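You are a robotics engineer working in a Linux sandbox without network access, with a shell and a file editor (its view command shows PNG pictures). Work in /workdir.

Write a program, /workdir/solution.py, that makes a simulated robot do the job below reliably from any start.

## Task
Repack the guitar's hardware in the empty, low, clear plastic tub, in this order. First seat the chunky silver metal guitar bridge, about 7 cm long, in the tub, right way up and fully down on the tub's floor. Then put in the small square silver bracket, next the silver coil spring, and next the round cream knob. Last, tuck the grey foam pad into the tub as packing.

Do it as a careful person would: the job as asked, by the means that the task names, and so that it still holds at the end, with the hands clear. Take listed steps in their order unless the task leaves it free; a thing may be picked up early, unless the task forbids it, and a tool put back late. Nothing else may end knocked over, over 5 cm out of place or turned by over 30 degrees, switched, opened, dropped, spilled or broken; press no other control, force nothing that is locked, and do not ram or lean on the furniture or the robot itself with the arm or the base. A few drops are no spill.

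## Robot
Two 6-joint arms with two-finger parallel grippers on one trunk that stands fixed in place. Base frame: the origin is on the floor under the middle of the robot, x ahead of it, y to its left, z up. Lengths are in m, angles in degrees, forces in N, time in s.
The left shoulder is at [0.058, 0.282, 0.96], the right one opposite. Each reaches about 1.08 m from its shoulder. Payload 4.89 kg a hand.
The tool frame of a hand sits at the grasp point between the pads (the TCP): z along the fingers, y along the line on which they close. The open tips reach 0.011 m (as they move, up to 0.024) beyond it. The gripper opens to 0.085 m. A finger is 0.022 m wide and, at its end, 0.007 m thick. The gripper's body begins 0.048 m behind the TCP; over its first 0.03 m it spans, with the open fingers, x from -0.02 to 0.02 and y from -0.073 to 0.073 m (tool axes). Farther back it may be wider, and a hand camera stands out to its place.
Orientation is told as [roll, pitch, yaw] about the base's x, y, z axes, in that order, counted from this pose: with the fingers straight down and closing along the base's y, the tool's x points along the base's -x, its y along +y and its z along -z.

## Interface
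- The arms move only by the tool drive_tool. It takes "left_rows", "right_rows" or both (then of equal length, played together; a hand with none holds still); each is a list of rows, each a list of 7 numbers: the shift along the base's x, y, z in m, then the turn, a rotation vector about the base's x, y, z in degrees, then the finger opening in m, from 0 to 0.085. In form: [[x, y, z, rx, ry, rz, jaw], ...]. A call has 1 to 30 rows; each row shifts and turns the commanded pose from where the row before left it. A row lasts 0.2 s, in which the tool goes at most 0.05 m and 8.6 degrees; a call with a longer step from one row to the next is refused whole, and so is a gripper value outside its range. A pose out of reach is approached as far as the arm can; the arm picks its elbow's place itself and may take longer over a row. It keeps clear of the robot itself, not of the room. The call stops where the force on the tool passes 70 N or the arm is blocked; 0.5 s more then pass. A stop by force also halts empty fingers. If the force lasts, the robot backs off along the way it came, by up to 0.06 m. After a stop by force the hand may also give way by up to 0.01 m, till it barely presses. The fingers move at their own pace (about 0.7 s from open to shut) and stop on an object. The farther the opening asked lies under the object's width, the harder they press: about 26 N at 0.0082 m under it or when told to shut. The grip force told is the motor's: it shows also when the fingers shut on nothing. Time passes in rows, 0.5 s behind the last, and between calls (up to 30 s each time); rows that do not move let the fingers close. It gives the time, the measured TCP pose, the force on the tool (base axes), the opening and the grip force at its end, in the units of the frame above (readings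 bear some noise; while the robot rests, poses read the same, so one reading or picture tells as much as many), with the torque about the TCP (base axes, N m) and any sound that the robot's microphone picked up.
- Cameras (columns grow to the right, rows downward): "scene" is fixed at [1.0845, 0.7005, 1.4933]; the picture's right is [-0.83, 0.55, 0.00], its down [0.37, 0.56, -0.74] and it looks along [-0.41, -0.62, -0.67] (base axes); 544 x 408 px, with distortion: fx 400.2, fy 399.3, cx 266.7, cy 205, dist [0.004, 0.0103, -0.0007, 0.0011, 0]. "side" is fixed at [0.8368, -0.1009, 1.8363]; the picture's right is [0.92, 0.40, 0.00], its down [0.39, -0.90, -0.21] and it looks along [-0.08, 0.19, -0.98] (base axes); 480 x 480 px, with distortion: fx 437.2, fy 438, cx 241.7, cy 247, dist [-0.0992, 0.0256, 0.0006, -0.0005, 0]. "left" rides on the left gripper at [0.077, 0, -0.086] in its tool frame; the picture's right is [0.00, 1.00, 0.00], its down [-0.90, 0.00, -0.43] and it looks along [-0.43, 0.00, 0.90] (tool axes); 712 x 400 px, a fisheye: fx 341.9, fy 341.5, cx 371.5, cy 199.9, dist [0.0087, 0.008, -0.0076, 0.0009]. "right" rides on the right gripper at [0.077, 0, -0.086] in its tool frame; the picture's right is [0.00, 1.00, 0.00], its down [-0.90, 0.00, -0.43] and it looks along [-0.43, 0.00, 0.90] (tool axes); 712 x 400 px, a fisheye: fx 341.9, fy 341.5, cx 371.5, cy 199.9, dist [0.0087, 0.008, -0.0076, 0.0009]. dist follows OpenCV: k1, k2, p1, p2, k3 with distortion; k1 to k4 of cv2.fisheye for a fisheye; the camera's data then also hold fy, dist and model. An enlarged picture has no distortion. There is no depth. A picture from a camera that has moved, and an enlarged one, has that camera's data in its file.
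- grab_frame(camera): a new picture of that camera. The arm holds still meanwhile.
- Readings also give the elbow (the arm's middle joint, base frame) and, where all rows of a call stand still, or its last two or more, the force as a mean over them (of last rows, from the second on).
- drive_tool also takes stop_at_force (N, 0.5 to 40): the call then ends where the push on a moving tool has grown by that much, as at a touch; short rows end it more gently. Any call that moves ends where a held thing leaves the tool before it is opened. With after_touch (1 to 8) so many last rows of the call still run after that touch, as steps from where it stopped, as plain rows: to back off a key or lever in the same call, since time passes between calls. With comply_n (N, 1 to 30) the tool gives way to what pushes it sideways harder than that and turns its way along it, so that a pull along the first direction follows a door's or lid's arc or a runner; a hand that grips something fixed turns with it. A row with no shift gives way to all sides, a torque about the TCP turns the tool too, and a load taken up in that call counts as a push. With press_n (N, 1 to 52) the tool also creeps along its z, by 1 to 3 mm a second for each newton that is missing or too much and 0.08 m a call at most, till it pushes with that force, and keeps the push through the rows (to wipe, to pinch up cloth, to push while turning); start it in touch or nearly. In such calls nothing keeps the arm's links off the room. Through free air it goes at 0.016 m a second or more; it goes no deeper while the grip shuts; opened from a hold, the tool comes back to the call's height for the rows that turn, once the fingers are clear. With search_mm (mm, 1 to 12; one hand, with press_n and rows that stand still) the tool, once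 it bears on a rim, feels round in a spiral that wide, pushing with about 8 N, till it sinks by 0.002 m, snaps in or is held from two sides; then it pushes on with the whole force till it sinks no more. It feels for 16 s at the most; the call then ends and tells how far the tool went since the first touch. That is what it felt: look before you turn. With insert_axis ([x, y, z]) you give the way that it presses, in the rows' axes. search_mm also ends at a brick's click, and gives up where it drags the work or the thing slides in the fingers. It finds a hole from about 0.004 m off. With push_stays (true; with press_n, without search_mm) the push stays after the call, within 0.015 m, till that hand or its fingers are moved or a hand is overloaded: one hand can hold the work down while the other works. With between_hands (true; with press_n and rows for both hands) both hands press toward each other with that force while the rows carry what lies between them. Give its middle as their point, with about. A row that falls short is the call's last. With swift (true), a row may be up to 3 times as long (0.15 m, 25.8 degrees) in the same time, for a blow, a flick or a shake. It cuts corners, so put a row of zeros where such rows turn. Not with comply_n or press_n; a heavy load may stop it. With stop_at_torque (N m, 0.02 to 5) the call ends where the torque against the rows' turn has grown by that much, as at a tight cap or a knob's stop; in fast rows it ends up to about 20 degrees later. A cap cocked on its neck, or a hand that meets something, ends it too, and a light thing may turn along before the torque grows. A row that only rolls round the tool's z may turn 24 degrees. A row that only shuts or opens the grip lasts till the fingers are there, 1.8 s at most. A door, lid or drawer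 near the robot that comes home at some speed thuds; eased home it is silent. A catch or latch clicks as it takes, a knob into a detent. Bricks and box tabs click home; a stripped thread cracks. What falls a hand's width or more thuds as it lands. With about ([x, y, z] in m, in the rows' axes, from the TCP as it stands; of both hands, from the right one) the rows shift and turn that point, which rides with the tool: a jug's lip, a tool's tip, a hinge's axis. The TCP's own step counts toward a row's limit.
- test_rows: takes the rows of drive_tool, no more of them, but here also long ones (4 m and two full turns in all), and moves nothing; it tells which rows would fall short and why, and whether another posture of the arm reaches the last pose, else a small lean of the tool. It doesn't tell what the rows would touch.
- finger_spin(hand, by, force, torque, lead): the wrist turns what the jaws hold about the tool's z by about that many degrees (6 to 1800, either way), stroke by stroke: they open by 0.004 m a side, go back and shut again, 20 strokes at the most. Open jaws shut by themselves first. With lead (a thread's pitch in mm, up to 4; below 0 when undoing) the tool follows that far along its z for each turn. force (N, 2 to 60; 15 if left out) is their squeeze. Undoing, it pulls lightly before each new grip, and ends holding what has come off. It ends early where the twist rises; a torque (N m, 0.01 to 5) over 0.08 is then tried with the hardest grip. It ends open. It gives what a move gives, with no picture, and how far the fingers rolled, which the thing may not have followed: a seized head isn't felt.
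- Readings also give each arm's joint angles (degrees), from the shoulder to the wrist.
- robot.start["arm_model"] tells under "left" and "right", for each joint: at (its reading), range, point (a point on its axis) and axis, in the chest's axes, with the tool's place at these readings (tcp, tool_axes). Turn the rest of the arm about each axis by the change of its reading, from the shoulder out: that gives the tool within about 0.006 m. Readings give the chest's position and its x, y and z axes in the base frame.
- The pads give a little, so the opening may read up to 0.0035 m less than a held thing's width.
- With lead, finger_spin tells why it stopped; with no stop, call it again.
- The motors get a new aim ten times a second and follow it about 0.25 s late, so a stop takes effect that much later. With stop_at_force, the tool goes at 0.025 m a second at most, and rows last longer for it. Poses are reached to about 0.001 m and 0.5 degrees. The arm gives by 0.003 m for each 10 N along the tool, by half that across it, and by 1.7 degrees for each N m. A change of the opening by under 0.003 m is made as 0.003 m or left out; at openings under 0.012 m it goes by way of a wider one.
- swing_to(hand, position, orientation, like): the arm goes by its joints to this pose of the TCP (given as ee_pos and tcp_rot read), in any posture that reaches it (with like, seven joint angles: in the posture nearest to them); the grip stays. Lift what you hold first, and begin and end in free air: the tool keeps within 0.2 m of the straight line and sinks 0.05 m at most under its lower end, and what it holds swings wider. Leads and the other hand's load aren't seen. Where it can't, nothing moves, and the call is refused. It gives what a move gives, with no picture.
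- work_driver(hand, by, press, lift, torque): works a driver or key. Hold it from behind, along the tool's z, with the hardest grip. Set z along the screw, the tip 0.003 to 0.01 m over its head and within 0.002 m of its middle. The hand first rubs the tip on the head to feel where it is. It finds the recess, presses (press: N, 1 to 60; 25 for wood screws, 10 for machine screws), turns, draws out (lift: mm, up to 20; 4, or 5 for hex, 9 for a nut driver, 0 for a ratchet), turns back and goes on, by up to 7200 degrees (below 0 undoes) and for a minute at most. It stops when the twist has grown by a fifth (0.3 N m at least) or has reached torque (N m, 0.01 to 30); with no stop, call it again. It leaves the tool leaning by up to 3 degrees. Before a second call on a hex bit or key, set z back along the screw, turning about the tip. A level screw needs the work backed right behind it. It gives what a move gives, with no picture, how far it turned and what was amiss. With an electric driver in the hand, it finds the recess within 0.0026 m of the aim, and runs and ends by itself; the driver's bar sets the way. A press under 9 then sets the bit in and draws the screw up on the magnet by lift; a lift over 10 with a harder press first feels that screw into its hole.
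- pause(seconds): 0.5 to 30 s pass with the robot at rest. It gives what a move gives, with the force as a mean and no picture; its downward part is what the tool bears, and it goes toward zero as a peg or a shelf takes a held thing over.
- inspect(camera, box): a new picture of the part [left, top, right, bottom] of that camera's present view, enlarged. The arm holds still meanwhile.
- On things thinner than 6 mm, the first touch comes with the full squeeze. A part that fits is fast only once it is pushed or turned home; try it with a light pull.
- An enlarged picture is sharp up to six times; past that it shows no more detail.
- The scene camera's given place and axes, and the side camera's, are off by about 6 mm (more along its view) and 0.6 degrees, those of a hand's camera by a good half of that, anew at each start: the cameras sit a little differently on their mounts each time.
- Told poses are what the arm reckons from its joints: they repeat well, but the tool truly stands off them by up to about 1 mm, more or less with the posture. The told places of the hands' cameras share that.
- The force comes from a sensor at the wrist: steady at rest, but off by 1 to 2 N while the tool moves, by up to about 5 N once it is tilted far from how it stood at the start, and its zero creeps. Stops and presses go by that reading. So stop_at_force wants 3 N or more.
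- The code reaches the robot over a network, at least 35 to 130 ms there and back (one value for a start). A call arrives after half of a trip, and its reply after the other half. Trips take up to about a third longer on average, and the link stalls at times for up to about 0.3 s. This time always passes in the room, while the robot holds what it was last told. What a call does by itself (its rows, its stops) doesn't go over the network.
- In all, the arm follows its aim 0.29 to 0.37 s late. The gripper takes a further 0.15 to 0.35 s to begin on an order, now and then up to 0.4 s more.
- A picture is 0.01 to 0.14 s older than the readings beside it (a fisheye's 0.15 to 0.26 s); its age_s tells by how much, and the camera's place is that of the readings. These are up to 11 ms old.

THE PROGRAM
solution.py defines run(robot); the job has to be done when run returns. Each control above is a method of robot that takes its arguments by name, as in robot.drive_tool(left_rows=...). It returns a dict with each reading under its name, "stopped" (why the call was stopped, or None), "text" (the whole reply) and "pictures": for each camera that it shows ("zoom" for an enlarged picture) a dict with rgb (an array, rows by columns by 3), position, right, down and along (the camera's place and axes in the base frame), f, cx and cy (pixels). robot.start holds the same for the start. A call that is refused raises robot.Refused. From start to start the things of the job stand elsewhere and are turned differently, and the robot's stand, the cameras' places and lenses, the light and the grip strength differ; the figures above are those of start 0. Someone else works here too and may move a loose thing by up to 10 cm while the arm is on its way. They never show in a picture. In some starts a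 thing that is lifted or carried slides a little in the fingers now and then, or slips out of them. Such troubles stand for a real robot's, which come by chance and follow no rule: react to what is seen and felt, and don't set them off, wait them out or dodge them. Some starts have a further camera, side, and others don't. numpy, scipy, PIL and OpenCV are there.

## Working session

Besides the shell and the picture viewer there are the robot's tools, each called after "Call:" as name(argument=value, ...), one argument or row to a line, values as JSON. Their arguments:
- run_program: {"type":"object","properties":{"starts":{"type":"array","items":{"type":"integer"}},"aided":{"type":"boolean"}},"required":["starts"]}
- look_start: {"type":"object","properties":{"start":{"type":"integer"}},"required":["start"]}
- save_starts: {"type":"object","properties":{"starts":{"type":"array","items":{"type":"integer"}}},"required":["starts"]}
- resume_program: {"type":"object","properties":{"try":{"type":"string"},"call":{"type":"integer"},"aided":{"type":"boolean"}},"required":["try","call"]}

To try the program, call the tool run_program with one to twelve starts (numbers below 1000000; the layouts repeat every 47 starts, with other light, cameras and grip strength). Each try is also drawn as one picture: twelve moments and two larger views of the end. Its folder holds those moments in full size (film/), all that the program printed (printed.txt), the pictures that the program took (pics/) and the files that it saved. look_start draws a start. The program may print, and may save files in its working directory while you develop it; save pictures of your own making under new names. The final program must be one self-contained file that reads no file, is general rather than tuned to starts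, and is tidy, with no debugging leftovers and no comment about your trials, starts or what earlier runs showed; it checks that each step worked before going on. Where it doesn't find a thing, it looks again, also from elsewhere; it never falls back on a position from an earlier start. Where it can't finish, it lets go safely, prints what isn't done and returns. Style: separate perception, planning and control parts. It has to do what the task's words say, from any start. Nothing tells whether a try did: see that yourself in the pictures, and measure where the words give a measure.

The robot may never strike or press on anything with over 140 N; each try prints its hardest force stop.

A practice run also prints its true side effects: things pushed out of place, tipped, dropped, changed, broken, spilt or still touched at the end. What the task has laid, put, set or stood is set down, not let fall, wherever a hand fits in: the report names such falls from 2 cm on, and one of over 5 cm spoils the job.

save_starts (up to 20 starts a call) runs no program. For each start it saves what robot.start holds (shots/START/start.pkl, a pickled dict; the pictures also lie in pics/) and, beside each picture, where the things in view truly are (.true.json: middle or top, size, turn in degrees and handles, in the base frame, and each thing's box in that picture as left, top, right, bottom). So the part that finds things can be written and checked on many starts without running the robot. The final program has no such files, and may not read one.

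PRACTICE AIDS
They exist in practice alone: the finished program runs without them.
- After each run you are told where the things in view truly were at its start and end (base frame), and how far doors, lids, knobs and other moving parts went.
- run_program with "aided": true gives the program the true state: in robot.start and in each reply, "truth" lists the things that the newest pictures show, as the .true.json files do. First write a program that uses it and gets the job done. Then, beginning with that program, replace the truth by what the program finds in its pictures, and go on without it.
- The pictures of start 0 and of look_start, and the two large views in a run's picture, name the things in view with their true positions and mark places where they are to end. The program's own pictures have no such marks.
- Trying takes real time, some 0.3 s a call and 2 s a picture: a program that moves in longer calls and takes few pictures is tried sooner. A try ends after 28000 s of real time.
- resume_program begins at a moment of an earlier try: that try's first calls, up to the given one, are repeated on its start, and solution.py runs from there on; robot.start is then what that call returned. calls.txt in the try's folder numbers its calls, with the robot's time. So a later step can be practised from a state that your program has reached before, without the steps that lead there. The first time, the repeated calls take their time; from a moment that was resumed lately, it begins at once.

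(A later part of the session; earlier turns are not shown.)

```bash
cd /workdir; cat src/30_plan.py src/40_control.py
```

```text
# ======================================================================================
# Planning
# ======================================================================================

ARM_BASE = np.array([0.06, 0.42, 0.96])  # the left arm's; the right one mirrors it
ARM_OFFSET, WRIST_LINK, HAND_LENGTH = 0.134, 0.1, 0.242
MAX_STRETCH, EASY_STRETCH = 0.810, 0.795  # from the shoulder to the first wrist joint
MAX_ROLL = 160
HOVER = 0.06                             # about how far over a grip or a release the hand pauses to look
CARRY_Z = BENCH_Z + SIZE["tub"][2] + 8 * MM   # what is held stays this high: just over the rim
TRAVEL_Z = BENCH_Z + SIZE["tub"][2] + 18 * MM  # and the empty hand this high
LEANS = np.arange(-45, 46, 5)            # of the tool about its closing line
TURNING_LEAN = 65                        # at which an upturned bridge is taken to be turned over
TUB_LEEWAY = 0.042                       # how far from its place the tub may be left
RELAY_COST, BLOCKED_COST = 14, 40


def wrist_of(hand, tool):
    """The arm's stretch, and the direction of its last link, with the tool at a pose."""
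    axis = tool[..., :3, 2]
    wrist = tool[..., :3, 3] - HAND_LENGTH * axis - ARM_BASE * [1, SIDE[hand], 1]
    radius = np.hypot(wrist[..., 0], wrist[..., 1])
    heading = np.arctan2(wrist[..., 1], wrist[..., 0]) + SIDE[hand] * np.arcsin(ARM_OFFSET / radius)
    across = np.stack([-np.sin(heading), np.cos(heading), 0 * heading], -1)
    link = np.cross(axis, across)
    link /= np.linalg.norm(link, axis=-1, keepdims=True)
    return np.linalg.norm(wrist - WRIST_LINK * link + SIDE[hand] * ARM_OFFSET * across, axis=-1), link


def roll_of(hand, tool):
    """The angle of the arm's last joint."""
    _, link = wrist_of(hand, tool)
    return np.degrees(np.arctan2(-np.sum(tool[..., :3, 1] * link, -1), -np.sum(tool[..., :3, 0] * link, -1)))


def tool_pose(hand, position, axis, roll):
    """The tool's pose from its position, the direction of its fingers and the last joint's angle."""
    tool = shift(*position)
    tool[:3, 2] = axis / np.linalg.norm(axis)
    tool[:3, 0] = -wrist_of(hand, tool)[1]
    tool[:3, 1] = np.cross(tool[:3, 2], tool[:3, 0])
    return tool @ turn("z", -roll)


def reach_cost(hand, tool):
    """Infinite where the arm cannot work at this pose and hover over it."""
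    stretch = np.maximum(wrist_of(hand, tool)[0], wrist_of(hand, shift(z=HOVER) @ tool)[0])
    roll = np.abs(roll_of(hand, tool))
    lean = 180 - tilt_of(tool)
    wrist_is_clear = (lean < 58) | (lean < TURNING_LEAN + 1) & (tool[..., 0, 2] > 0.6)  # low only on the robot's side
    cost = np.maximum(stretch - EASY_STRETCH, 0) / (10 * MM) + roll / 180
    return np.where((stretch < MAX_STRETCH) & (roll < MAX_ROLL) & wrist_is_clear, cost, np.inf)


class Relief:
    """Heights of the known things over a piece of the bench, each grown sideways by a margin."""

    def __init__(self, things, around, radius, margin, cell=MM):
        self.corner, self.cell = np.asarray(around[:2]) - radius, cell
        steps = np.arange(0, 2 * radius, cell)
        grid = np.stack(np.meshgrid(steps, steps, indexing="ij"), -1) + self.corner
        self.heights = np.full(grid.shape[:2], BENCH_Z)
        for thing in things:
            if np.abs(thing.place[:2] - around[:2]).max() < radius + thing.size[0]:
                x, y = np.moveaxis((grid - thing.place[:2]) @ turn("z", yaw_of(thing.pose))[:2, :2], -1, 0)
                self.heights = np.maximum(self.heights, thing.place[2] + self._top(thing, x, y, margin))

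    @staticmethod
    def _top(thing, x, y, margin):
        length, width, top = thing.size
        radius = {"tub": 18 * MM, "knob": width / 2}.get(thing.name, 0)
        if thing.name == "tub":
            up_the_wall = np.maximum(outside_by(x, y, *TUB_INSIDE, TUB_CORNER) + margin, 0) / TUB_TAPER
            top = np.minimum(TUB_FLOOR + up_the_wall, top)
        elif thing.name == "bridge" and not thing.roll:
            top = np.where(y > LIP_Y - LIP_THICKNESS / 2 - margin, top, PLATE_TOP)
        return np.where(outside_by(x, y, length, width, radius) < margin, top, -1.0)

    def lift(self, poses, points):
        """How far each pose must rise for its points to clear everything; below zero, how far it may sink."""
        lifts = np.empty(len(poses))
        for i in range(0, len(poses), 1000):
            world = move_points(poses[i:i + 1000], points)
            cells = np.clip(np.rint((world[..., :2] - self.corner) / self.cell), 0, len(self.heights) - 1).astype(int)
            lifts[i:i + 1000] = (self.heights[cells[..., 0], cells[..., 1]] - world[..., 2]).max(-1)
        return lifts


@dataclass
class Grip:
    """A way to hold a thing."""
    tool: np.ndarray       # the tool's pose in the thing's frame
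    width: float
    side: float            # yaw of the closing line from the thing's y
    tips: float            # height of the lowest finger corner over the thing's underside
    cost: float
    release: float         # the opening that lets go


@dataclass
class Pick:
    hand: str
    thing: Thing
    grip: Grip
    tool: np.ndarray
    opening: float
    cost: float


@dataclass
class Drop:
    """Where the tool lets go, where the thing then comes to rest, and how far it falls."""
    tool: np.ndarray
    rest: np.ndarray
    fall: float
    cost: float


@dataclass
class Transfer:
    pick: Pick
    drop: Drop
    cost: float


def grips_for(thing):
    length, width, height = thing.size
    # Each face pair: closing yaw, width, y of its middle, heights that the pads touch, tip height, cost.
    faces = {
        "bridge": [(side, width, 0, (BLOCK[2], PLATE_TOP), tips, cost) for side in (0, 180) for tips, cost in ((6 * MM, 0), (8.5 * MM, 1))]
        + [(side, length, 0, (BLOCK[2], PLATE_TOP), 5 * MM, 4) for side in (90, 270)]
        + [(side, LIP_THICKNESS, LIP_Y, (PLATE_TOP, height), PLATE_TOP + 0.6 * MM, 12) for side in (0, 180)],
        "bracket": [(0, width, 0, (0, height), 0.6 * MM, 0), (90, length, 0, (0, height), 0.6 * MM, 0.5)],
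        "spring": [(0, width, 0, (3 * MM, 5 * MM), 0.6 * MM, 0), (90, length, 0, (2 * MM, 6 * MM), 0.6 * MM, 3)],
        "knob": [(0, width, 0, (0.6 * height, height), 3 * MM, 0)],
        "pad": [(side, gap, 0, (0, height), height - depth, cost + extra) for side, gap, cost in ((0, width, 0), (90, length, 6))
                for depth, extra in ((17 * MM, 0), (13 * MM, 1))],
    }[thing.name]
    # Leaning just a little, the pads meet the thin bracket with a sharp wedge, which rides up over it.
    leans = [lean for lean in LEANS if thing.name != "bracket" or not 0 < abs(lean) < 10]
    if thing.roll == UPTURNED:
        faces = [(side, length, -3 * MM, (2 * MM, 9 * MM), 1.5 * MM, 0) for side in (90, 270)]
        faces += [(side, BLOCK[1], 2 * MM, (11 * MM, 20 * MM), 11 * MM, 12) for side in (0, 180)]
        leans.append(-TURNING_LEAN)
    elif thing.roll:  # best with the camera on the side of the plate
        faces = [(side, length, 0, (10 * MM, 30 * MM), 10 * MM, 5 * (side * thing.roll < 0)) for side in (90, -90)]
        faces += [(side, PLATE_TOP, np.sign(thing.roll) * 7 * MM, (18 * MM, 28 * MM), 18 * MM, 12) for side in (0, 180)]
    grips = []
    for (side, gap, y, (low, high), tips, cost), lean in product(faces, leans):
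        leaning = turn("y", -lean) @ FINGERS_DOWN
        pad = np.array([(x, 0, tip_reach(gap) - s) for x in np.linspace(-11, 11, 45) * MM for s in np.arange(60) * MM / 2])
        pad = move_points(leaning, pad)
        rise = tips - (6 * MM * np.sin(np.radians(abs(lean))) if thing.name == "bridge" and gap == width else 0) - pad[:, 2].min()
        touching = pad[(pad[:, 2] + rise > low) & (pad[:, 2] + rise < high)]
        cost += abs(lean) / (6 if high - tips < 6 * MM else 10) + max(abs(lean) - 40, 0) / 2
        release = max(gap + (8 if thing.name == "pad" else 5) * MM, 13 * MM)
        near_end = 0.3 * length * np.sign(leaning[0, 2])  # a grip there reaches farther
        for x, extra in [(0, 0)] + [(near_end, 8)] * int(abs(lean) >= 35 and side % 180 == 0 and length > 30 * MM):
            tool = shift(y=y) @ turn("z", side) @ shift(-x - touching[:, 0].mean(), 0, rise) @ leaning
            grips.append(Grip(tool, gap, side, rise + pad[:, 2].min(), cost + extra, release))
    return grips


def plan_picks(thing, others):
    """For each hand and grip, the best way to take the thing from where it lies."""
    spins = {"bridge": [0], "knob": range(0, 360, 15)}.get(thing.name, [0, 180])
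    poses = thing.pose @ turn("z", np.array(spins))
    reliefs = [Relief(things, thing.place, 0.16, margin) for things, margin in (([], 0), (others, MM), (others, 6 * MM))]
    picks = []
    for grip in grips_for(thing):
        tools = poses @ grip.tool
        options = []
        for spare, price in ((14 * MM, 0), (8 * MM, 2)):
            opening = np.clip(grip.width + spare, 14 * MM, WIDE_OPEN)
            grounded, blocked, tight = (relief.lift(tools, gripper_points(opening)) > 0 for relief in reliefs)
            options.append((opening, np.where(grounded, np.inf, price + BLOCKED_COST * blocked + 3 * tight)))
        for hand in SIDE:
            costs = np.array([cost for _, cost in options]) + reach_cost(hand, tools) + grip.cost
            option, spin = np.unravel_index(costs.argmin(), costs.shape)
            if np.isfinite(costs.min()):
                picks.append(Pick(hand, replace(thing, pose=poses[spin]), grip, tools[spin], options[option][0], costs.min()))
    return picks


def seats_in_tub(name, tub, bridge, end):
    """Resting poses in the tub, with their costs.

    The bridge stands in the middle. The bracket and the knob lie on one end of its plate, the spring
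    beside it, and the pad on the rest of the plate, where it stays under the rim.
    """
    if name == "bridge":
        frame = tub.pose @ shift(z=TUB_FLOOR)
        rows = [(0, y, 0, half + yaw, abs(yaw) / 8 + abs(y) / 3)
                for y in (-6, -3, 0, 3, 6) for half in (0, 180) for yaw in range(-24, 25, 6)]
    else:
        frame, plate = bridge.pose, PLATE_TOP / MM
        if name == "bracket":
            rows = [(end * x, y, plate, yaw, (27 - x) / 4 + abs((yaw + 45) % 90 - 45) / 30)
                    for x in (27, 24, 20, 10) for y in (-2, -7) for yaw in range(0, 360, 15)]
        elif name == "spring":
            rows = [(x, y, 0, half + yaw, abs(x) / 20 + abs(yaw) / 15 + (23 - abs(y)) / 2)
                    for x in (-12, 0, 12) for y in (-23, -21, 21, 23) for half in (0, 180) for yaw in (-8, 0, 8)]
            rows += [(x, y, plate, half + yaw, 14 + abs(yaw) / 15 + (9 - y) / 6)
                     for x in (-12, 0, 12) for y in (9, 3, -3) for half in (0, 180) for yaw in (-15, 0, 15)]
        elif name == "knob":
            rows = [(end * x, y, plate, yaw, (31 - x) / 1.2 + abs(y + 2) / 8)
                    for x in (31, 29, 26, 22, 10) for y in (-2, -8) for yaw in range(0, 360, 15)]
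        else:
            rows = [(-end * x, y, plate, half + yaw, (12 - x) / 2 + abs(y + 4) / 2 + abs(yaw) / 8)
                    for x in (12, 9, 5, 0) for y in (-7, -4, -1) for half in (0, 180) for yaw in (-16, -8, 0, 8, 16)]
    x, y, z, yaw, cost = np.array(rows, float).T
    return frame @ shift(x * MM, y * MM, z * MM) @ turn("z", yaw), cost


class Seating:
    """Finds the best way to set a held thing down on one of some seats."""

    def __init__(self, thing, seats, costs, others, tips=(0,)):
        self.thing, self.seats, self.costs, self.tips = thing, seats, costs, np.array(tips)
        around = seats[:, :3, 3].mean(0)
        radius = np.abs(seats[:, :2, 3] - around[:2]).max() + 0.12
        self.tight, self.roomy = (Relief(others, around, radius, margin) for margin in (0.5 * MM, 3 * MM))

    def best(self, hand, grip, limit=np.inf):
        """The cheapest drop with this hand and grip, or None if there is none under the limit."""
        seat, tip = (index.ravel() for index in np.indices((len(self.seats), len(self.tips))))
        middle = shift(z=self.thing.size[2] / 2)
        tipped = middle @ turn("z", grip.side) @ turn("x", self.tips) @ turn("z", -grip.side) @ np.linalg.inv(middle)
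        held = self.seats[seat] @ tipped[tip]
        cost = self.costs[seat] + np.abs(self.tips[tip]) / (8 if self.thing.name == "spring" and grip.side == 0 else 3)
        keep = np.flatnonzero(cost + reach_cost(hand, held @ grip.tool) < limit)
        if not len(keep):
            return None
        seat, held, cost = seat[keep], held[keep], cost[keep]
        own = underside_points(self.thing)
        points = np.vstack([own, move_points(grip.tool, gripper_points(grip.release))])
        fall, roomy_fall = (np.maximum(relief.lift(held, points), 0) for relief in (self.tight, self.roomy))
        tools = shift(z=fall) @ held @ grip.tool
        per_mm = 1.0 if self.thing.name == "bridge" else 0.35
        cost = cost + reach_cost(hand, tools) + (per_mm * fall + 0.25 * (roomy_fall - fall)) / MM
        cost += np.maximum(fall - 16 * MM, 0) / (0.4 * MM)
        i = cost.argmin()
        return Drop(tools[i], self.seats[seat[i]], fall[i], cost[i]) if cost[i] < limit else None


def tub_seating(thing, tub, packed, end):
    seats, costs = seats_in_tub(thing.name, tub, packed.get("bridge"), end)
    return Seating(thing, seats, costs, [tub, *packed.values()], tips=(0, -5, 5, -10, 10, -16, 16, -24, 24))


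def best_transfer(picks, seating, limit=np.inf):
    """The cheapest pair of a pick and a drop, or None."""
    best = None
    for pick in sorted(picks, key=lambda pick: pick.cost):
        drop = seating.best(pick.hand, pick.grip, limit - pick.cost) if pick.cost < limit else None
        if drop:
            limit = pick.cost + drop.cost
            best = Transfer(pick, drop, limit)
    return best


def best_drop_anyhow(thing, seating):
    """The cheapest transfer if the thing could be taken with either hand and any grip."""
    return best_transfer([Pick(hand, thing, grip, grip.tool, 0, grip.cost) for hand in SIDE for grip in grips_for(thing)], seating)


def lifted_to(tool, points, height):
    """The tool moved up or down until the lowest of the points, given in its frame, is at this height."""
    return shift(z=height - move_points(tool, points)[:, 2].min()) @ tool


def within_reach(hand, tool):
    """The pose itself, or else leaned outward until the arm reaches it."""
    position, axis, roll = tool[:3, 3], tool[:3, 2], roll_of(hand, tool)
    outward = np.append(position[:2] - ARM_BASE[:2] * [1, SIDE[hand]], 0)
    for push in np.arange(0, 1.2, 0.03):
        tool = tool_pose(hand, position, axis + push * outward / np.linalg.norm(outward), roll)
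        if wrist_of(hand, tool)[0] < MAX_STRETCH + 2 * MM:
            break
    return tool


def plan_route(hand, start, goal, points, height):
    """Poses that lead up, across and down, with the points over a height and the wrist within its range."""
    rolls = roll_of(hand, start), roll_of(hand, goal)
    offset, rotation = step_between(start, goal)
    count = int(max(np.linalg.norm(offset) / 0.03, abs(rolls[1] - rolls[0]) / 7, np.linalg.norm(rotation) / 7)) + 2
    route = []
    for t in np.linspace(0, 1, count):
        tool = tool_pose(hand, start[:3, 3] + t * offset, (1 - t) * start[:3, 2] + t * goal[:3, 2],
                         (1 - t) * rolls[0] + t * rolls[1])
        for _ in range(2):
            tool = within_reach(hand, max(tool, lifted_to(tool, points, height), key=lambda pose: pose[2, 3]))
        route.append(tool)
    return route + [goal]


def turning_seating(bridge, seats, costs, others):
    """Seats for a toppled bridge: best so far round that it tips onto its block, else lying well for the turning grip."""
    tipped = seats @ rolled(np.clip(bridge.roll / 3, -51, 51)) @ np.linalg.inv(rolled(bridge.roll))
    askew = np.abs(np.degrees(np.arccos(seats[:, 0, 1])) - 25)
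    return Seating(bridge, np.vstack([tipped, seats]), np.concatenate([costs, costs + 35 + askew / 3]), others)


def relay_seating(thing, hand, others, bare, toward):
    """Seats on bare bench from which the given hand takes the thing with ease."""
    x, y = (a.ravel() for a in np.meshgrid(np.arange(0.6, 1.0, 0.015), np.arange(-0.3, 0.3, 0.015)))
    room = bare.room_at(x, y)
    for other in others:
        room = np.minimum(room, np.hypot(x - other.place[0], y - other.place[1]) - other.size[0] * 0.55)
    upright = shift(x, y, BENCH_Z + 0.08) @ FINGERS_DOWN
    strain = sum(np.maximum(wrist_of(h, upright)[0] - EASY_STRETCH, 0) * (2 if h == hand else 1) for h in SIDE)
    cost = strain / (20 * MM) + np.maximum(thing.size[0] / 2 + 0.05 - room, 0) / (4 * MM)
    cost += np.hypot(x - toward[0], y - toward[1]) / 0.1 + np.hypot(x - thing.place[0], y - thing.place[1]) / 0.2
    spots = np.argsort(cost)[:8]
    spot, yaw = (a.ravel() for a in np.meshgrid(spots, np.arange(0, 360, 15)))
    seats = shift(x[spot], y[spot], BENCH_Z) @ turn("z", yaw)
    if thing.roll:
        return turning_seating(thing, seats, cost[spot], others)
    # Lengthwise away from the other arm, it can be gripped with a lean toward that arm.
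    base = ARM_BASE * [1, SIDE[hand], 1]
    askew = np.abs(np.sin(np.radians(yaw) - np.arctan2(y[spot] - base[1], x[spot] - base[0])))
    return Seating(thing, seats, cost[spot] + 2 * askew, others)


def pick_cost(thing, others):
    return min((pick.cost for pick in plan_picks(thing, others)), default=np.inf)


def choose_shove(tub, thing, loose, astray):
    """Toward which wall and how far to draw the tub so that a thing comes free, while the tub stays near its place."""
    def cost(option):
        wall, distance = option
        offset = (tub.pose @ turn("z", 90 * wall))[:3, 0] * distance
        moved = replace(tub, pose=shift(*offset) @ tub.pose)
        bumps = any(np.linalg.norm(other.place - moved.place) < min(np.linalg.norm(other.place - tub.place), 0.055 + other.size[0] / 2)
                    for other in loose)
        too_far = max(np.linalg.norm(astray + offset) - 0.7 * TUB_LEEWAY, 0)
        return pick_cost(thing, [moved, *loose]) + 10 * bumps + (distance + offset[0] + 8 * too_far) / (8 * MM)
    return min(product(range(4), (0.018, 0.028, 0.04, 0.06)), key=cost)


def plan_shove(hand, tub, wall, distance):
    """The two poses between which the shut fingers draw the tub along by the inside of a wall."""
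    frame = tub.pose @ turn("z", 90 * wall)
    tools = frame @ shift(z=0.036) @ turn("z", np.array([0, 180])) @ FINGERS_DOWN @ shift(z=-tip_reach(0))
    tool = within_reach(hand, tools[np.abs(roll_of(hand, tools)).argmin()])
    points = move_points(np.linalg.inv(frame) @ tool, gripper_points(0))
    x, _, z = points[points[:, 2] < tub.size[2]].T
    play = np.min(TUB_INSIDE[wall % 2] / 2 + TUB_TAPER * (z - TUB_FLOOR) - x)
    return tool, within_reach(hand, shift(*frame[:3, 0] * (play + distance)) @ tool)


def plan_tuck(hand, tool, tub, pad):
    """The tool with its shut fingers in the tub, deeper than the pad's top and over everything else."""
    offset = (pad.place - tub.place)[:2]
    x, y = tub.place[:2] + offset * min(1, 8 * MM / max(np.linalg.norm(offset), MM))
    tool = within_reach(hand, tool_pose(hand, (x, y, BENCH_Z + 0.06), np.array([0, 0, -1.0]), roll_of(hand, tool)))
    tips = move_points(tool, [0, 0, tip_reach(0)])
    return within_reach(hand, lifted_to(shift(x - tips[0], y - tips[1]) @ tool, gripper_points(0), BENCH_Z + 0.034))


def lookout(hand, x, y, height):
    """A pose from which the hand's camera sees the bench round a point."""
    return within_reach(hand, tool_pose(hand, (x, y, BENCH_Z + height), np.array([0, 0, -1.0]), 0))


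# ======================================================================================
# Control
# ======================================================================================

class Trouble(Exception):
    """A step did not work; the job looks again and tries anew."""


class Hopeless(Exception):
    """The job cannot be finished."""


class Arm:
    """One arm with its gripper."""

    def __init__(self, robot, hand):
        self.robot, self.hand, self.reading = robot, hand, robot.start
        self.opening = WIDE_OPEN
        self.held = self.grip = None
        self.left_behind = None  # what is out of the hand, at its likeliest pose, until it has been looked for

    @property
    def pose(self):
        return tool_in(self.reading, self.hand)

    @property
    def width(self):
        return self.reading[self.hand + "_grip_width"]

    @property
    def in_hand(self):
        return replace(self.held, pose=self.pose @ np.linalg.inv(self.grip.tool))

    @property
    def points(self):
        """The gripper and what it holds, in the tool frame."""
        points = gripper_points(self.width)
        if self.held:
            points = np.vstack([points, move_points(np.linalg.inv(self.grip.tool), underside_points(self.held))])
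        return points

    @property
    def safe_height(self):
        return CARRY_Z if self.held else TRAVEL_Z

    def hover_over(self, tool):
        return within_reach(self.hand, lifted_to(tool, self.points, self.safe_height))

    def _rows(self, start, poses, pace):
        rows = []
        for a, b in zip([start] + poses, poses):
            offset, rotation = step_between(a, b)
            count = int(max(np.linalg.norm(offset) / pace, np.linalg.norm(rotation) / 8)) + 1
            rows += [[*map(float, offset / count), *map(float, rotation / count), self.opening]] * count
        return rows

    def _still(self, count):
        return [[0.0] * 6 + [self.opening]] * count

    def _drive(self, rows, **options):
        """Plays the rows; returns why they were stopped, or None."""
        for i in range(0, len(rows), 30):
            self.reading = self.robot.drive_tool(**{self.hand + "_rows": rows[i:i + 30]}, **options)
            if self.reading["stopped"]:
                return self.reading["stopped"]
        return None

    def move(self, poses, pace=0.04):
        """Goes through the poses and comes to rest at the last."""
        stopped = self._drive(self._rows(self.pose, poses, pace) + self._still(3))
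        if stopped:
            self._drive(self._still(2))
        self.check_hold()
        if stopped or not is_near(self.pose, poses[-1], 5 * MM, 3):
            raise Trouble(f"the {self.hand} hand fell short of its aim ({stopped})")

    def travel(self, goal):
        if not is_near(self.pose, goal, 1.5 * MM, 1):
            self.move(plan_route(self.hand, self.pose, goal, self.points, self.safe_height), 0.03 if self.held else 0.045)

    def rise(self):
        """Straight up, clear of everything."""
        hover = self.hover_over(self.pose)
        if hover[2, 3] > self.pose[2, 3] + 4 * MM:
            self.move([hover], 0.012)

    def lower(self, goal, beyond=0.0, force=4):
        """Feels its way down to the goal, or a little beyond; returns how far over the goal it ends."""
        over = shift(z=self.pose[2, 3] - goal[2, 3]) @ goal
        if not is_near(self.pose, over, 1.2 * MM, 1):
            self.move([over], 0.02)
        near = shift(z=min(5 * MM, over[2, 3] - goal[2, 3])) @ goal
        rows = self._rows(self.pose, [near], 5 * MM) + self._rows(near, [shift(z=-beyond) @ goal], 1.3 * MM)
        if self._drive(rows + self._still(1), stop_at_force=force) and self.held:
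            self._drive(self._still(2))
        self.check_hold()
        return self.pose[2, 3] - goal[2, 3]

    def set_opening(self, opening):
        opening = float(np.clip(opening, 0, WIDE_OPEN))
        if abs(opening - self.opening) > 0.1 * MM:
            self.opening = opening
            self._drive(self._still(3))

    def _feels(self, thing, grip):
        """Whether the closed fingers have the thing between them."""
        if thing.name == "pad":
            return self.reading[self.hand + "_finger_force"] > 0.7
        return self.width > self.opening + min(3 * MM, grip.width / 3)

    def close_on(self, thing, grip):
        """Closes the fingers; returns whether they hold the thing."""
        self.set_opening(0.58 * grip.width if thing.name == "pad" else grip.width - 12 * MM)
        self.held, self.grip = (thing if self._feels(thing, grip) else None), grip
        return self.held is not None

    def check_hold(self):
        if self.held and not self._feels(self.held, self.grip):
            self.left_behind, self.held = self.in_hand, None
            raise Trouble(f"the {self.left_behind.name} slipped out")

    def let_go(self, rest):
        """Opens, rises and makes sure that the fingers are empty; returns whether they are."""
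        thing, self.held = self.held, None
        self.left_behind = replace(thing, pose=rest)
        self.set_opening(max(self.grip.release, self.width + 4 * MM))
        self.rise()
        if self.close_on(thing, replace(self.grip, release=self.grip.release + 6 * MM)):
            self.left_behind = None
        return not self.held

    def press(self, goal, force):
        """Lowers onto something soft; returns how far over the goal it ends, and how hard it then pushes."""
        self._drive(self._still(2))
        before = self.reading[self.hand + "_contact_force"][2]
        short = self.lower(goal, force=force)
        self._drive(self._still(2))
        return short, self.reading[self.hand + "_contact_force"][2] - before

    def draw(self, start, end):
        """Hooks the shut fingers in at one pose and draws them to another."""
        self.set_opening(0)
        self.travel(self.hover_over(start))
        if self.lower(start) > 3 * MM:
            raise Trouble("the fingers met something on their way down")
        self._drive(self._rows(self.pose, [end], 5 * MM) + self._still(1), stop_at_force=10)
        self.move([start])
        self.rise()
        self.set_opening(WIDE_OPEN)

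    def park(self):
        """Back on the robot's own side of the bench, out of the way of the other arm and the cameras."""
        goal = shift(0.5, SIDE[self.hand] * 0.42, BENCH_Z + 0.22) @ FINGERS_DOWN
        if not is_near(self.pose, goal, 0.02, 10):
            self.rise()
            self.travel(goal)
```

```bash
cd /workdir; cat src/50_job.py
```

```text
# ======================================================================================
# The job
# ======================================================================================

STEPS_PER_THING = 24


class Job:
    def __init__(self, robot):
        self.robot = robot
        self.eyes = Eyes(robot)
        self.arms = {hand: Arm(robot, hand) for hand in SIDE}
        self.seen = self.eyes.survey()  # the tub and the loose things, where they were last seen
        self.inside = {}                # the packed things, in the tub's frame
        self.end = None                 # the end of the bridge that takes the bracket and the knob
        self.moves = dict.fromkeys(SIZE, 0)  # how often each thing has been moved on the bench
        self.astray = np.zeros(3)            # how far the tub has been drawn or knocked from its place
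        self.failed = []                     # tool poses at which a pick came to nothing
        self.lost_over_tub = {}              # things that left the hand there and have not been taken since

    # ---- Knowing where things are

    @property
    def tub(self):
        return self.seen["tub"]

    @property
    def packed(self):
        return {name: replace(thing, pose=self.tub.pose @ thing.pose) for name, thing in self.inside.items()}

    def others(self, name):
        return [thing for thing in self.seen.values() if thing.score and thing.name != name]

    def neighbours(self, thing):
        return [other for other in self.others(thing.name) if other.name != "tub"]

    def lose_sight_of(self, name):
        self.seen[name] = replace(self.seen[name], score=0)

    def note_packed(self, thing):
        height = min(thing.place[2] - BENCH_Z, TUB_FLOOR + (0 if thing.name == "bridge" else PLATE_TOP))
        self.lose_sight_of(thing.name)
        self.inside[thing.name] = replace(thing, pose=np.linalg.inv(self.tub.pose) @ shift(z=height) @ on_bench(thing).pose)

    def is_by_the_tub(self, thing):
        return thing.name != "tub" and np.linalg.norm(thing.place[:2] - self.locate("tub").place[:2]) < 0.065 + thing.size[0] / 2

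    def look_down_on(self, x, y, height):
        """The nearer arm, with its camera over a point of the bench."""
        arm = self.use("left" if y > 0 else "right")
        arm.set_opening(WIDE_OPEN)
        arm.rise()
        arm.travel(lookout(arm.hand, x, y, height))
        return arm

    def sightings(self, name):
        """Where a thing may lie: at its last known place, then as the fixed cameras and the hands' see it."""
        yield self.seen[name]
        for camera in self.eyes.fixed:
            self.park()
            yield self.eyes.scan(camera, self.seen[name], self.others(name))
        for y in (0.12, 0.42, -0.12, -0.42):
            arm = self.look_down_on(0.82, y, 0.2)
            yield self.eyes.scan(arm.hand, self.seen[name], self.others(name), arm)

    def examine(self, arm, thing):
        """Looks closely for the bridge anywhere near a pose, for other things only outside the tub.

        Notes what it sees, and returns whether the thing is there.
        """
        view = self.look_at_tub(arm) if self.is_by_the_tub(thing) else None
        if view and thing.name == "bridge" and (bridge := bridge_in_tub(view, thing, self.tub)):
            self.seen["bridge"] = bridge
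            if is_seated(bridge):
                self.note_packed(bridge)
            return True
        found, view = self.eyes.look_closely(arm, thing)
        if not found or thing.name != "tub" and is_in_tub(found.middle, self.tub):
            return False
        # A spring up in the tub looks just like one on the bench behind it, unless a second view agrees.
        agreed = thing.score and np.linalg.norm(found.place - thing.place) < 0.015
        if thing.name == "spring" and is_seen_through(self.tub, view, found) and not agreed:
            return False
        self.seen[thing.name] = found
        return True

    def search(self, name):
        """Looks all over the bench, and closely at each likely place; returns whether it found the thing."""
        return any(self.examine(self.look_down_on(*thing.place[:2], 0.09), thing) for thing in self.sightings(name) if thing)

    def locate(self, name):
        """The thing as last seen. What was lost over the tub and is nowhere round it has fallen in."""
        if not self.seen[name].score and not self.search(name):
            if name not in self.lost_over_tub:
                raise Hopeless(f"the {name} is nowhere to be seen")
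            self.note_packed(self.lost_over_tub[name])
        return self.seen[name]

    def look_at_tub(self, arm):
        tub, view = self.eyes.look_closely(arm, self.tub)
        if not tub:
            self.lose_sight_of("tub")
            raise Trouble("the tub is not where it was")
        self.seen["tub"] = tub
        return view

    def account_for(self, arm):
        """Finds out whether what the hand left behind lies in the tub or on the bench."""
        name, tub_was = arm.left_behind.name, self.tub.place
        thing = self.seen[name] = replace(arm.left_behind, score=0)
        fell_at_tub = thing.place[2] > BENCH_Z + 0.04 and self.is_by_the_tub(thing)
        laid_in = not fell_at_tub and is_in_tub(thing.middle, self.tub)
        self.use(arm.hand).set_opening(WIDE_OPEN)
        if name == "pad" and laid_in:  # the fingers will feel it there
            self.look_at_tub(arm)
        elif np.linalg.norm(arm.pose[:3, 3] - thing.place) < 0.15:
            self.examine(arm, thing)
        found = self.seen[name].score
        if name == "bridge":
            self.astray += (self.tub.place - tub_was) * fell_at_tub
        elif name == "pad":
            if (laid_in or fell_at_tub) and not found and self.tuck(arm, thing):
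                self.note_packed(thing)
        elif laid_in and not found and is_in_tub(thing.middle, self.tub):
            self.note_packed(thing)
        elif laid_in or fell_at_tub:
            self.lost_over_tub[name] = thing
        arm.left_behind = None

    # ---- Moving things

    def park(self):
        for arm in self.arms.values():
            arm.park()

    def use(self, hand):
        """This hand's arm, with the other out of its way."""
        for arm in self.arms.values():
            if arm.hand != hand:
                arm.park()
        return self.arms[hand]

    def picks_for(self, thing):
        return [replace(pick, cost=pick.cost + 6 * sum(is_near(pick.tool, tool, 0.012, 18) for tool in self.failed))
                for pick in plan_picks(thing, self.others(thing.name))]

    def take(self, pick):
        arm, name, grip = self.use(pick.hand), pick.thing.name, pick.grip
        arm.set_opening(WIDE_OPEN)
        arm.travel(arm.hover_over(pick.tool))
        if name == "bridge" and is_in_tub(pick.thing.middle, self.tub):
            thing = bridge_in_tub(self.look_at_tub(arm), pick.thing, self.tub)
        else:
            thing, _ = self.eyes.look_closely(arm, pick.thing)
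        if not thing:
            self.lose_sight_of(name)
            self.failed.append(pick.tool)
            raise Trouble(f"the {name} is not where it was")
        self.seen[name], tool = thing, thing.pose @ grip.tool
        if (thing.size, thing.roll) != (pick.thing.size, pick.thing.roll) or not is_near(tool, pick.tool, 0.015, 12) or \
                wrist_of(arm.hand, tool)[0] > MAX_STRETCH + 4 * MM:
            raise Trouble(f"the {name} lies elsewhere than planned")
        arm.set_opening(pick.opening)
        if grip.tips < MM:  # the tips must end just off the bench, so they feel for it first
            extension = (tip_reach(grip.width) - tip_reach(pick.opening)) * -tool[2, 2]
            short = arm.lower(shift(z=-grip.tips - extension) @ tool, beyond=2.5 * MM)
            if short < 2.5 * MM:
                arm.move([shift(z=extension + 0.5 * MM) @ arm.pose])
        else:
            short = arm.lower(tool)
        self.failed.append(tool)
        if short >= 2.5 * MM:
            raise Trouble(f"the fingers met something over the {name}")
        self.lose_sight_of(name)
        if not arm.close_on(thing, grip) or name != "pad" and abs(arm.width - grip.width + MM) > 3.5 * MM:
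            arm.held, arm.left_behind = None, thing
            arm.set_opening(pick.opening)
            raise Trouble(f"the fingers missed the {name}")
        self.failed.pop()
        self.lost_over_tub.pop(name, None)
        arm.rise()
        return arm

    def set_down(self, arm, drop, tolerance):
        """Lowers what is held and lets go, unless it is stopped too high; returns whether it has let go."""
        arm.travel(arm.hover_over(drop.tool))
        heavy = arm.held.name == "bridge"
        if arm.lower(drop.tool, beyond=2.5 * MM if drop.fall < MM else 0, force=8 if heavy else 4) < tolerance:
            return arm.let_go(drop.rest)
        arm.rise()
        return False

    def bench_seating(self, thing, hand):
        return relay_seating(thing, hand, self.others(thing.name), self.eyes.bare_bench(), self.tub.place)

    def relay(self, picks, hand):
        """Moves a thing to where the given hand can take it with a grip that suits the tub."""
        transfer = best_transfer(picks, self.bench_seating(picks[0].thing, hand))
        if not transfer:
            raise Hopeless("there is no free place on the bench within reach")
        arm = self.take(transfer.pick)
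        self.moves[transfer.pick.thing.name] += 1
        self.set_down(arm, transfer.drop, 8 * MM)

    def shove_tub(self, thing):
        """Draws the tub clear of a thing, and no farther from its place than need be."""
        wall, distance = choose_shove(self.tub, thing, self.neighbours(thing), self.astray)
        arm = self.use("left" if self.tub.place[1] > 0 else "right")
        arm.set_opening(WIDE_OPEN)
        arm.travel(arm.hover_over(plan_shove(arm.hand, self.tub, wall, distance)[0]))
        expected = self.tub.place
        self.look_at_tub(arm)
        before = self.tub.place
        if np.linalg.norm(before - expected) < 0.01:
            self.moves["tub"] += 1
            arm.draw(*plan_shove(arm.hand, self.tub, wall, distance))
            self.look_at_tub(arm)
            self.astray += self.tub.place - before

    def make_room(self, thing):
        """Moves the neighbour that is in the fingers' way; returns whether there was one to move."""
        loose = self.neighbours(thing)
        if pick_cost(thing, loose) > BLOCKED_COST:
            neighbour = min(loose, key=lambda other: np.linalg.norm(other.place - thing.place) - other.size[0] / 2)
            picks = self.picks_for(neighbour) if self.moves[neighbour.name] < 2 else []
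            if picks:
                self.relay(picks, picks[0].hand)
            return bool(picks)
        if self.moves["tub"] >= 4 or is_in_tub(thing.middle, self.tub):
            return False
        self.shove_tub(thing)
        return True

    def put_aside(self, arm):
        drop = self.bench_seating(arm.held, arm.hand).best(arm.hand, arm.grip)
        if not drop:
            raise Hopeless("there is no free place on the bench within reach")
        self.set_down(arm, drop, 12 * MM)

    def tub_seating(self, thing):
        if thing.name != "bridge" and not self.end:
            knob = self.seen["knob"]
            transfers = {end: best_drop_anyhow(knob, tub_seating(knob, self.tub, self.packed, end)) for end in (1, -1)}
            self.end = min(transfers, key=lambda end: transfers[end].cost if transfers[end] else np.inf)
        return tub_seating(thing, self.tub, self.packed, self.end)

    def put_in(self, arm, drop):
        limit = drop.cost + RELAY_COST
        for tolerance in (5 * MM, 5 * MM, 10 * MM, 16 * MM, 16 * MM):
            aim = arm.hover_over(drop.tool)
            arm.travel(aim)
            self.look_at_tub(arm)
            drop = self.tub_seating(arm.held).best(arm.hand, arm.grip, limit)
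            if not drop:
                raise Trouble("this grip no longer suits the tub")
            if is_near(aim, arm.hover_over(drop.tool), 0.025, 25) and self.set_down(arm, drop, tolerance):
                return
        raise Trouble(f"the {arm.held.name} does not go down into the tub")

    def tuck(self, arm, pad):
        """Presses the pad down with the shut fingers; returns whether they feel it in the tub."""
        arm.set_opening(0)
        goal = plan_tuck(arm.hand, arm.pose, self.tub, pad)
        arm.travel(shift(z=0.03) @ arm.hover_over(goal))
        short, push = arm.press(goal, 6)
        arm.rise()
        arm.set_opening(WIDE_OPEN)
        if short > 0.018:
            raise Trouble("the pad stands high over the rim")
        return push > 1.2

    def pack(self, name):
        """Puts a thing into the tub, or takes a step toward that."""
        self.locate("tub")
        thing = self.locate(name)
        if name in self.inside:
            return
        picks = self.picks_for(thing)
        if not picks:
            raise Hopeless(f"the {name} is out of reach")
        if pick_cost(thing, self.others(name)) > BLOCKED_COST and self.make_room(thing):
            return
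        if thing.roll:
            return self.relay(picks, picks[0].hand)
        seating = self.tub_seating(thing)
        ideal = best_drop_anyhow(thing, seating)
        if (not ideal or name == ORDER[-1] and np.linalg.norm(self.astray) > TUB_LEEWAY) and self.moves["tub"] < 7:
            return self.shove_tub(thing)
        if not ideal:
            raise Hopeless("the tub is out of reach")
        direct = best_transfer(picks, seating, ideal.cost + RELAY_COST * (1 + self.moves[name]))
        if direct:
            self.put_in(self.take(direct.pick), direct.drop)
        else:
            self.relay(picks, ideal.pick.hand)

    # ---- The whole

    def step(self, name):
        """Clears up after the step before if need be; else goes on with this thing."""
        for arm in self.arms.values():
            arm.rise()
            if arm.held:
                return self.put_aside(arm)
            if arm.left_behind:
                return self.account_for(arm)
        return self.pack(name)

    def pack_all(self):
        for name in ORDER:
            for _ in range(STEPS_PER_THING):
                try:
                    self.step(name)
                except (Trouble, self.robot.Refused) as trouble:
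                    print(f"{name}: {trouble}")
                if name in self.inside:
                    break
            else:
                raise Hopeless(f"the {name} did not go in after many tries")

    def withdraw(self):
        """Sets down whatever is still held, on the bench or else on what lies below, and takes the hands away."""
        for arm in self.arms.values():
            with suppress(Trouble, Hopeless, self.robot.Refused):
                if arm.held:
                    self.put_aside(arm)
            with suppress(Trouble, self.robot.Refused):
                if arm.held:
                    arm.lower(lifted_to(arm.pose, arm.points, BENCH_Z))
                    arm.let_go(arm.in_hand.pose)
            with suppress(Trouble, self.robot.Refused):
                arm.park()


def run(robot):
    job = Job(robot)
    try:
        job.pack_all()
        print("All five things are in the tub.")
    except Hopeless as reason:
        print(f"Stopped, as {reason}. Not packed: {', '.join(name for name in ORDER if name not in job.inside)}.")
    job.withdraw()
```

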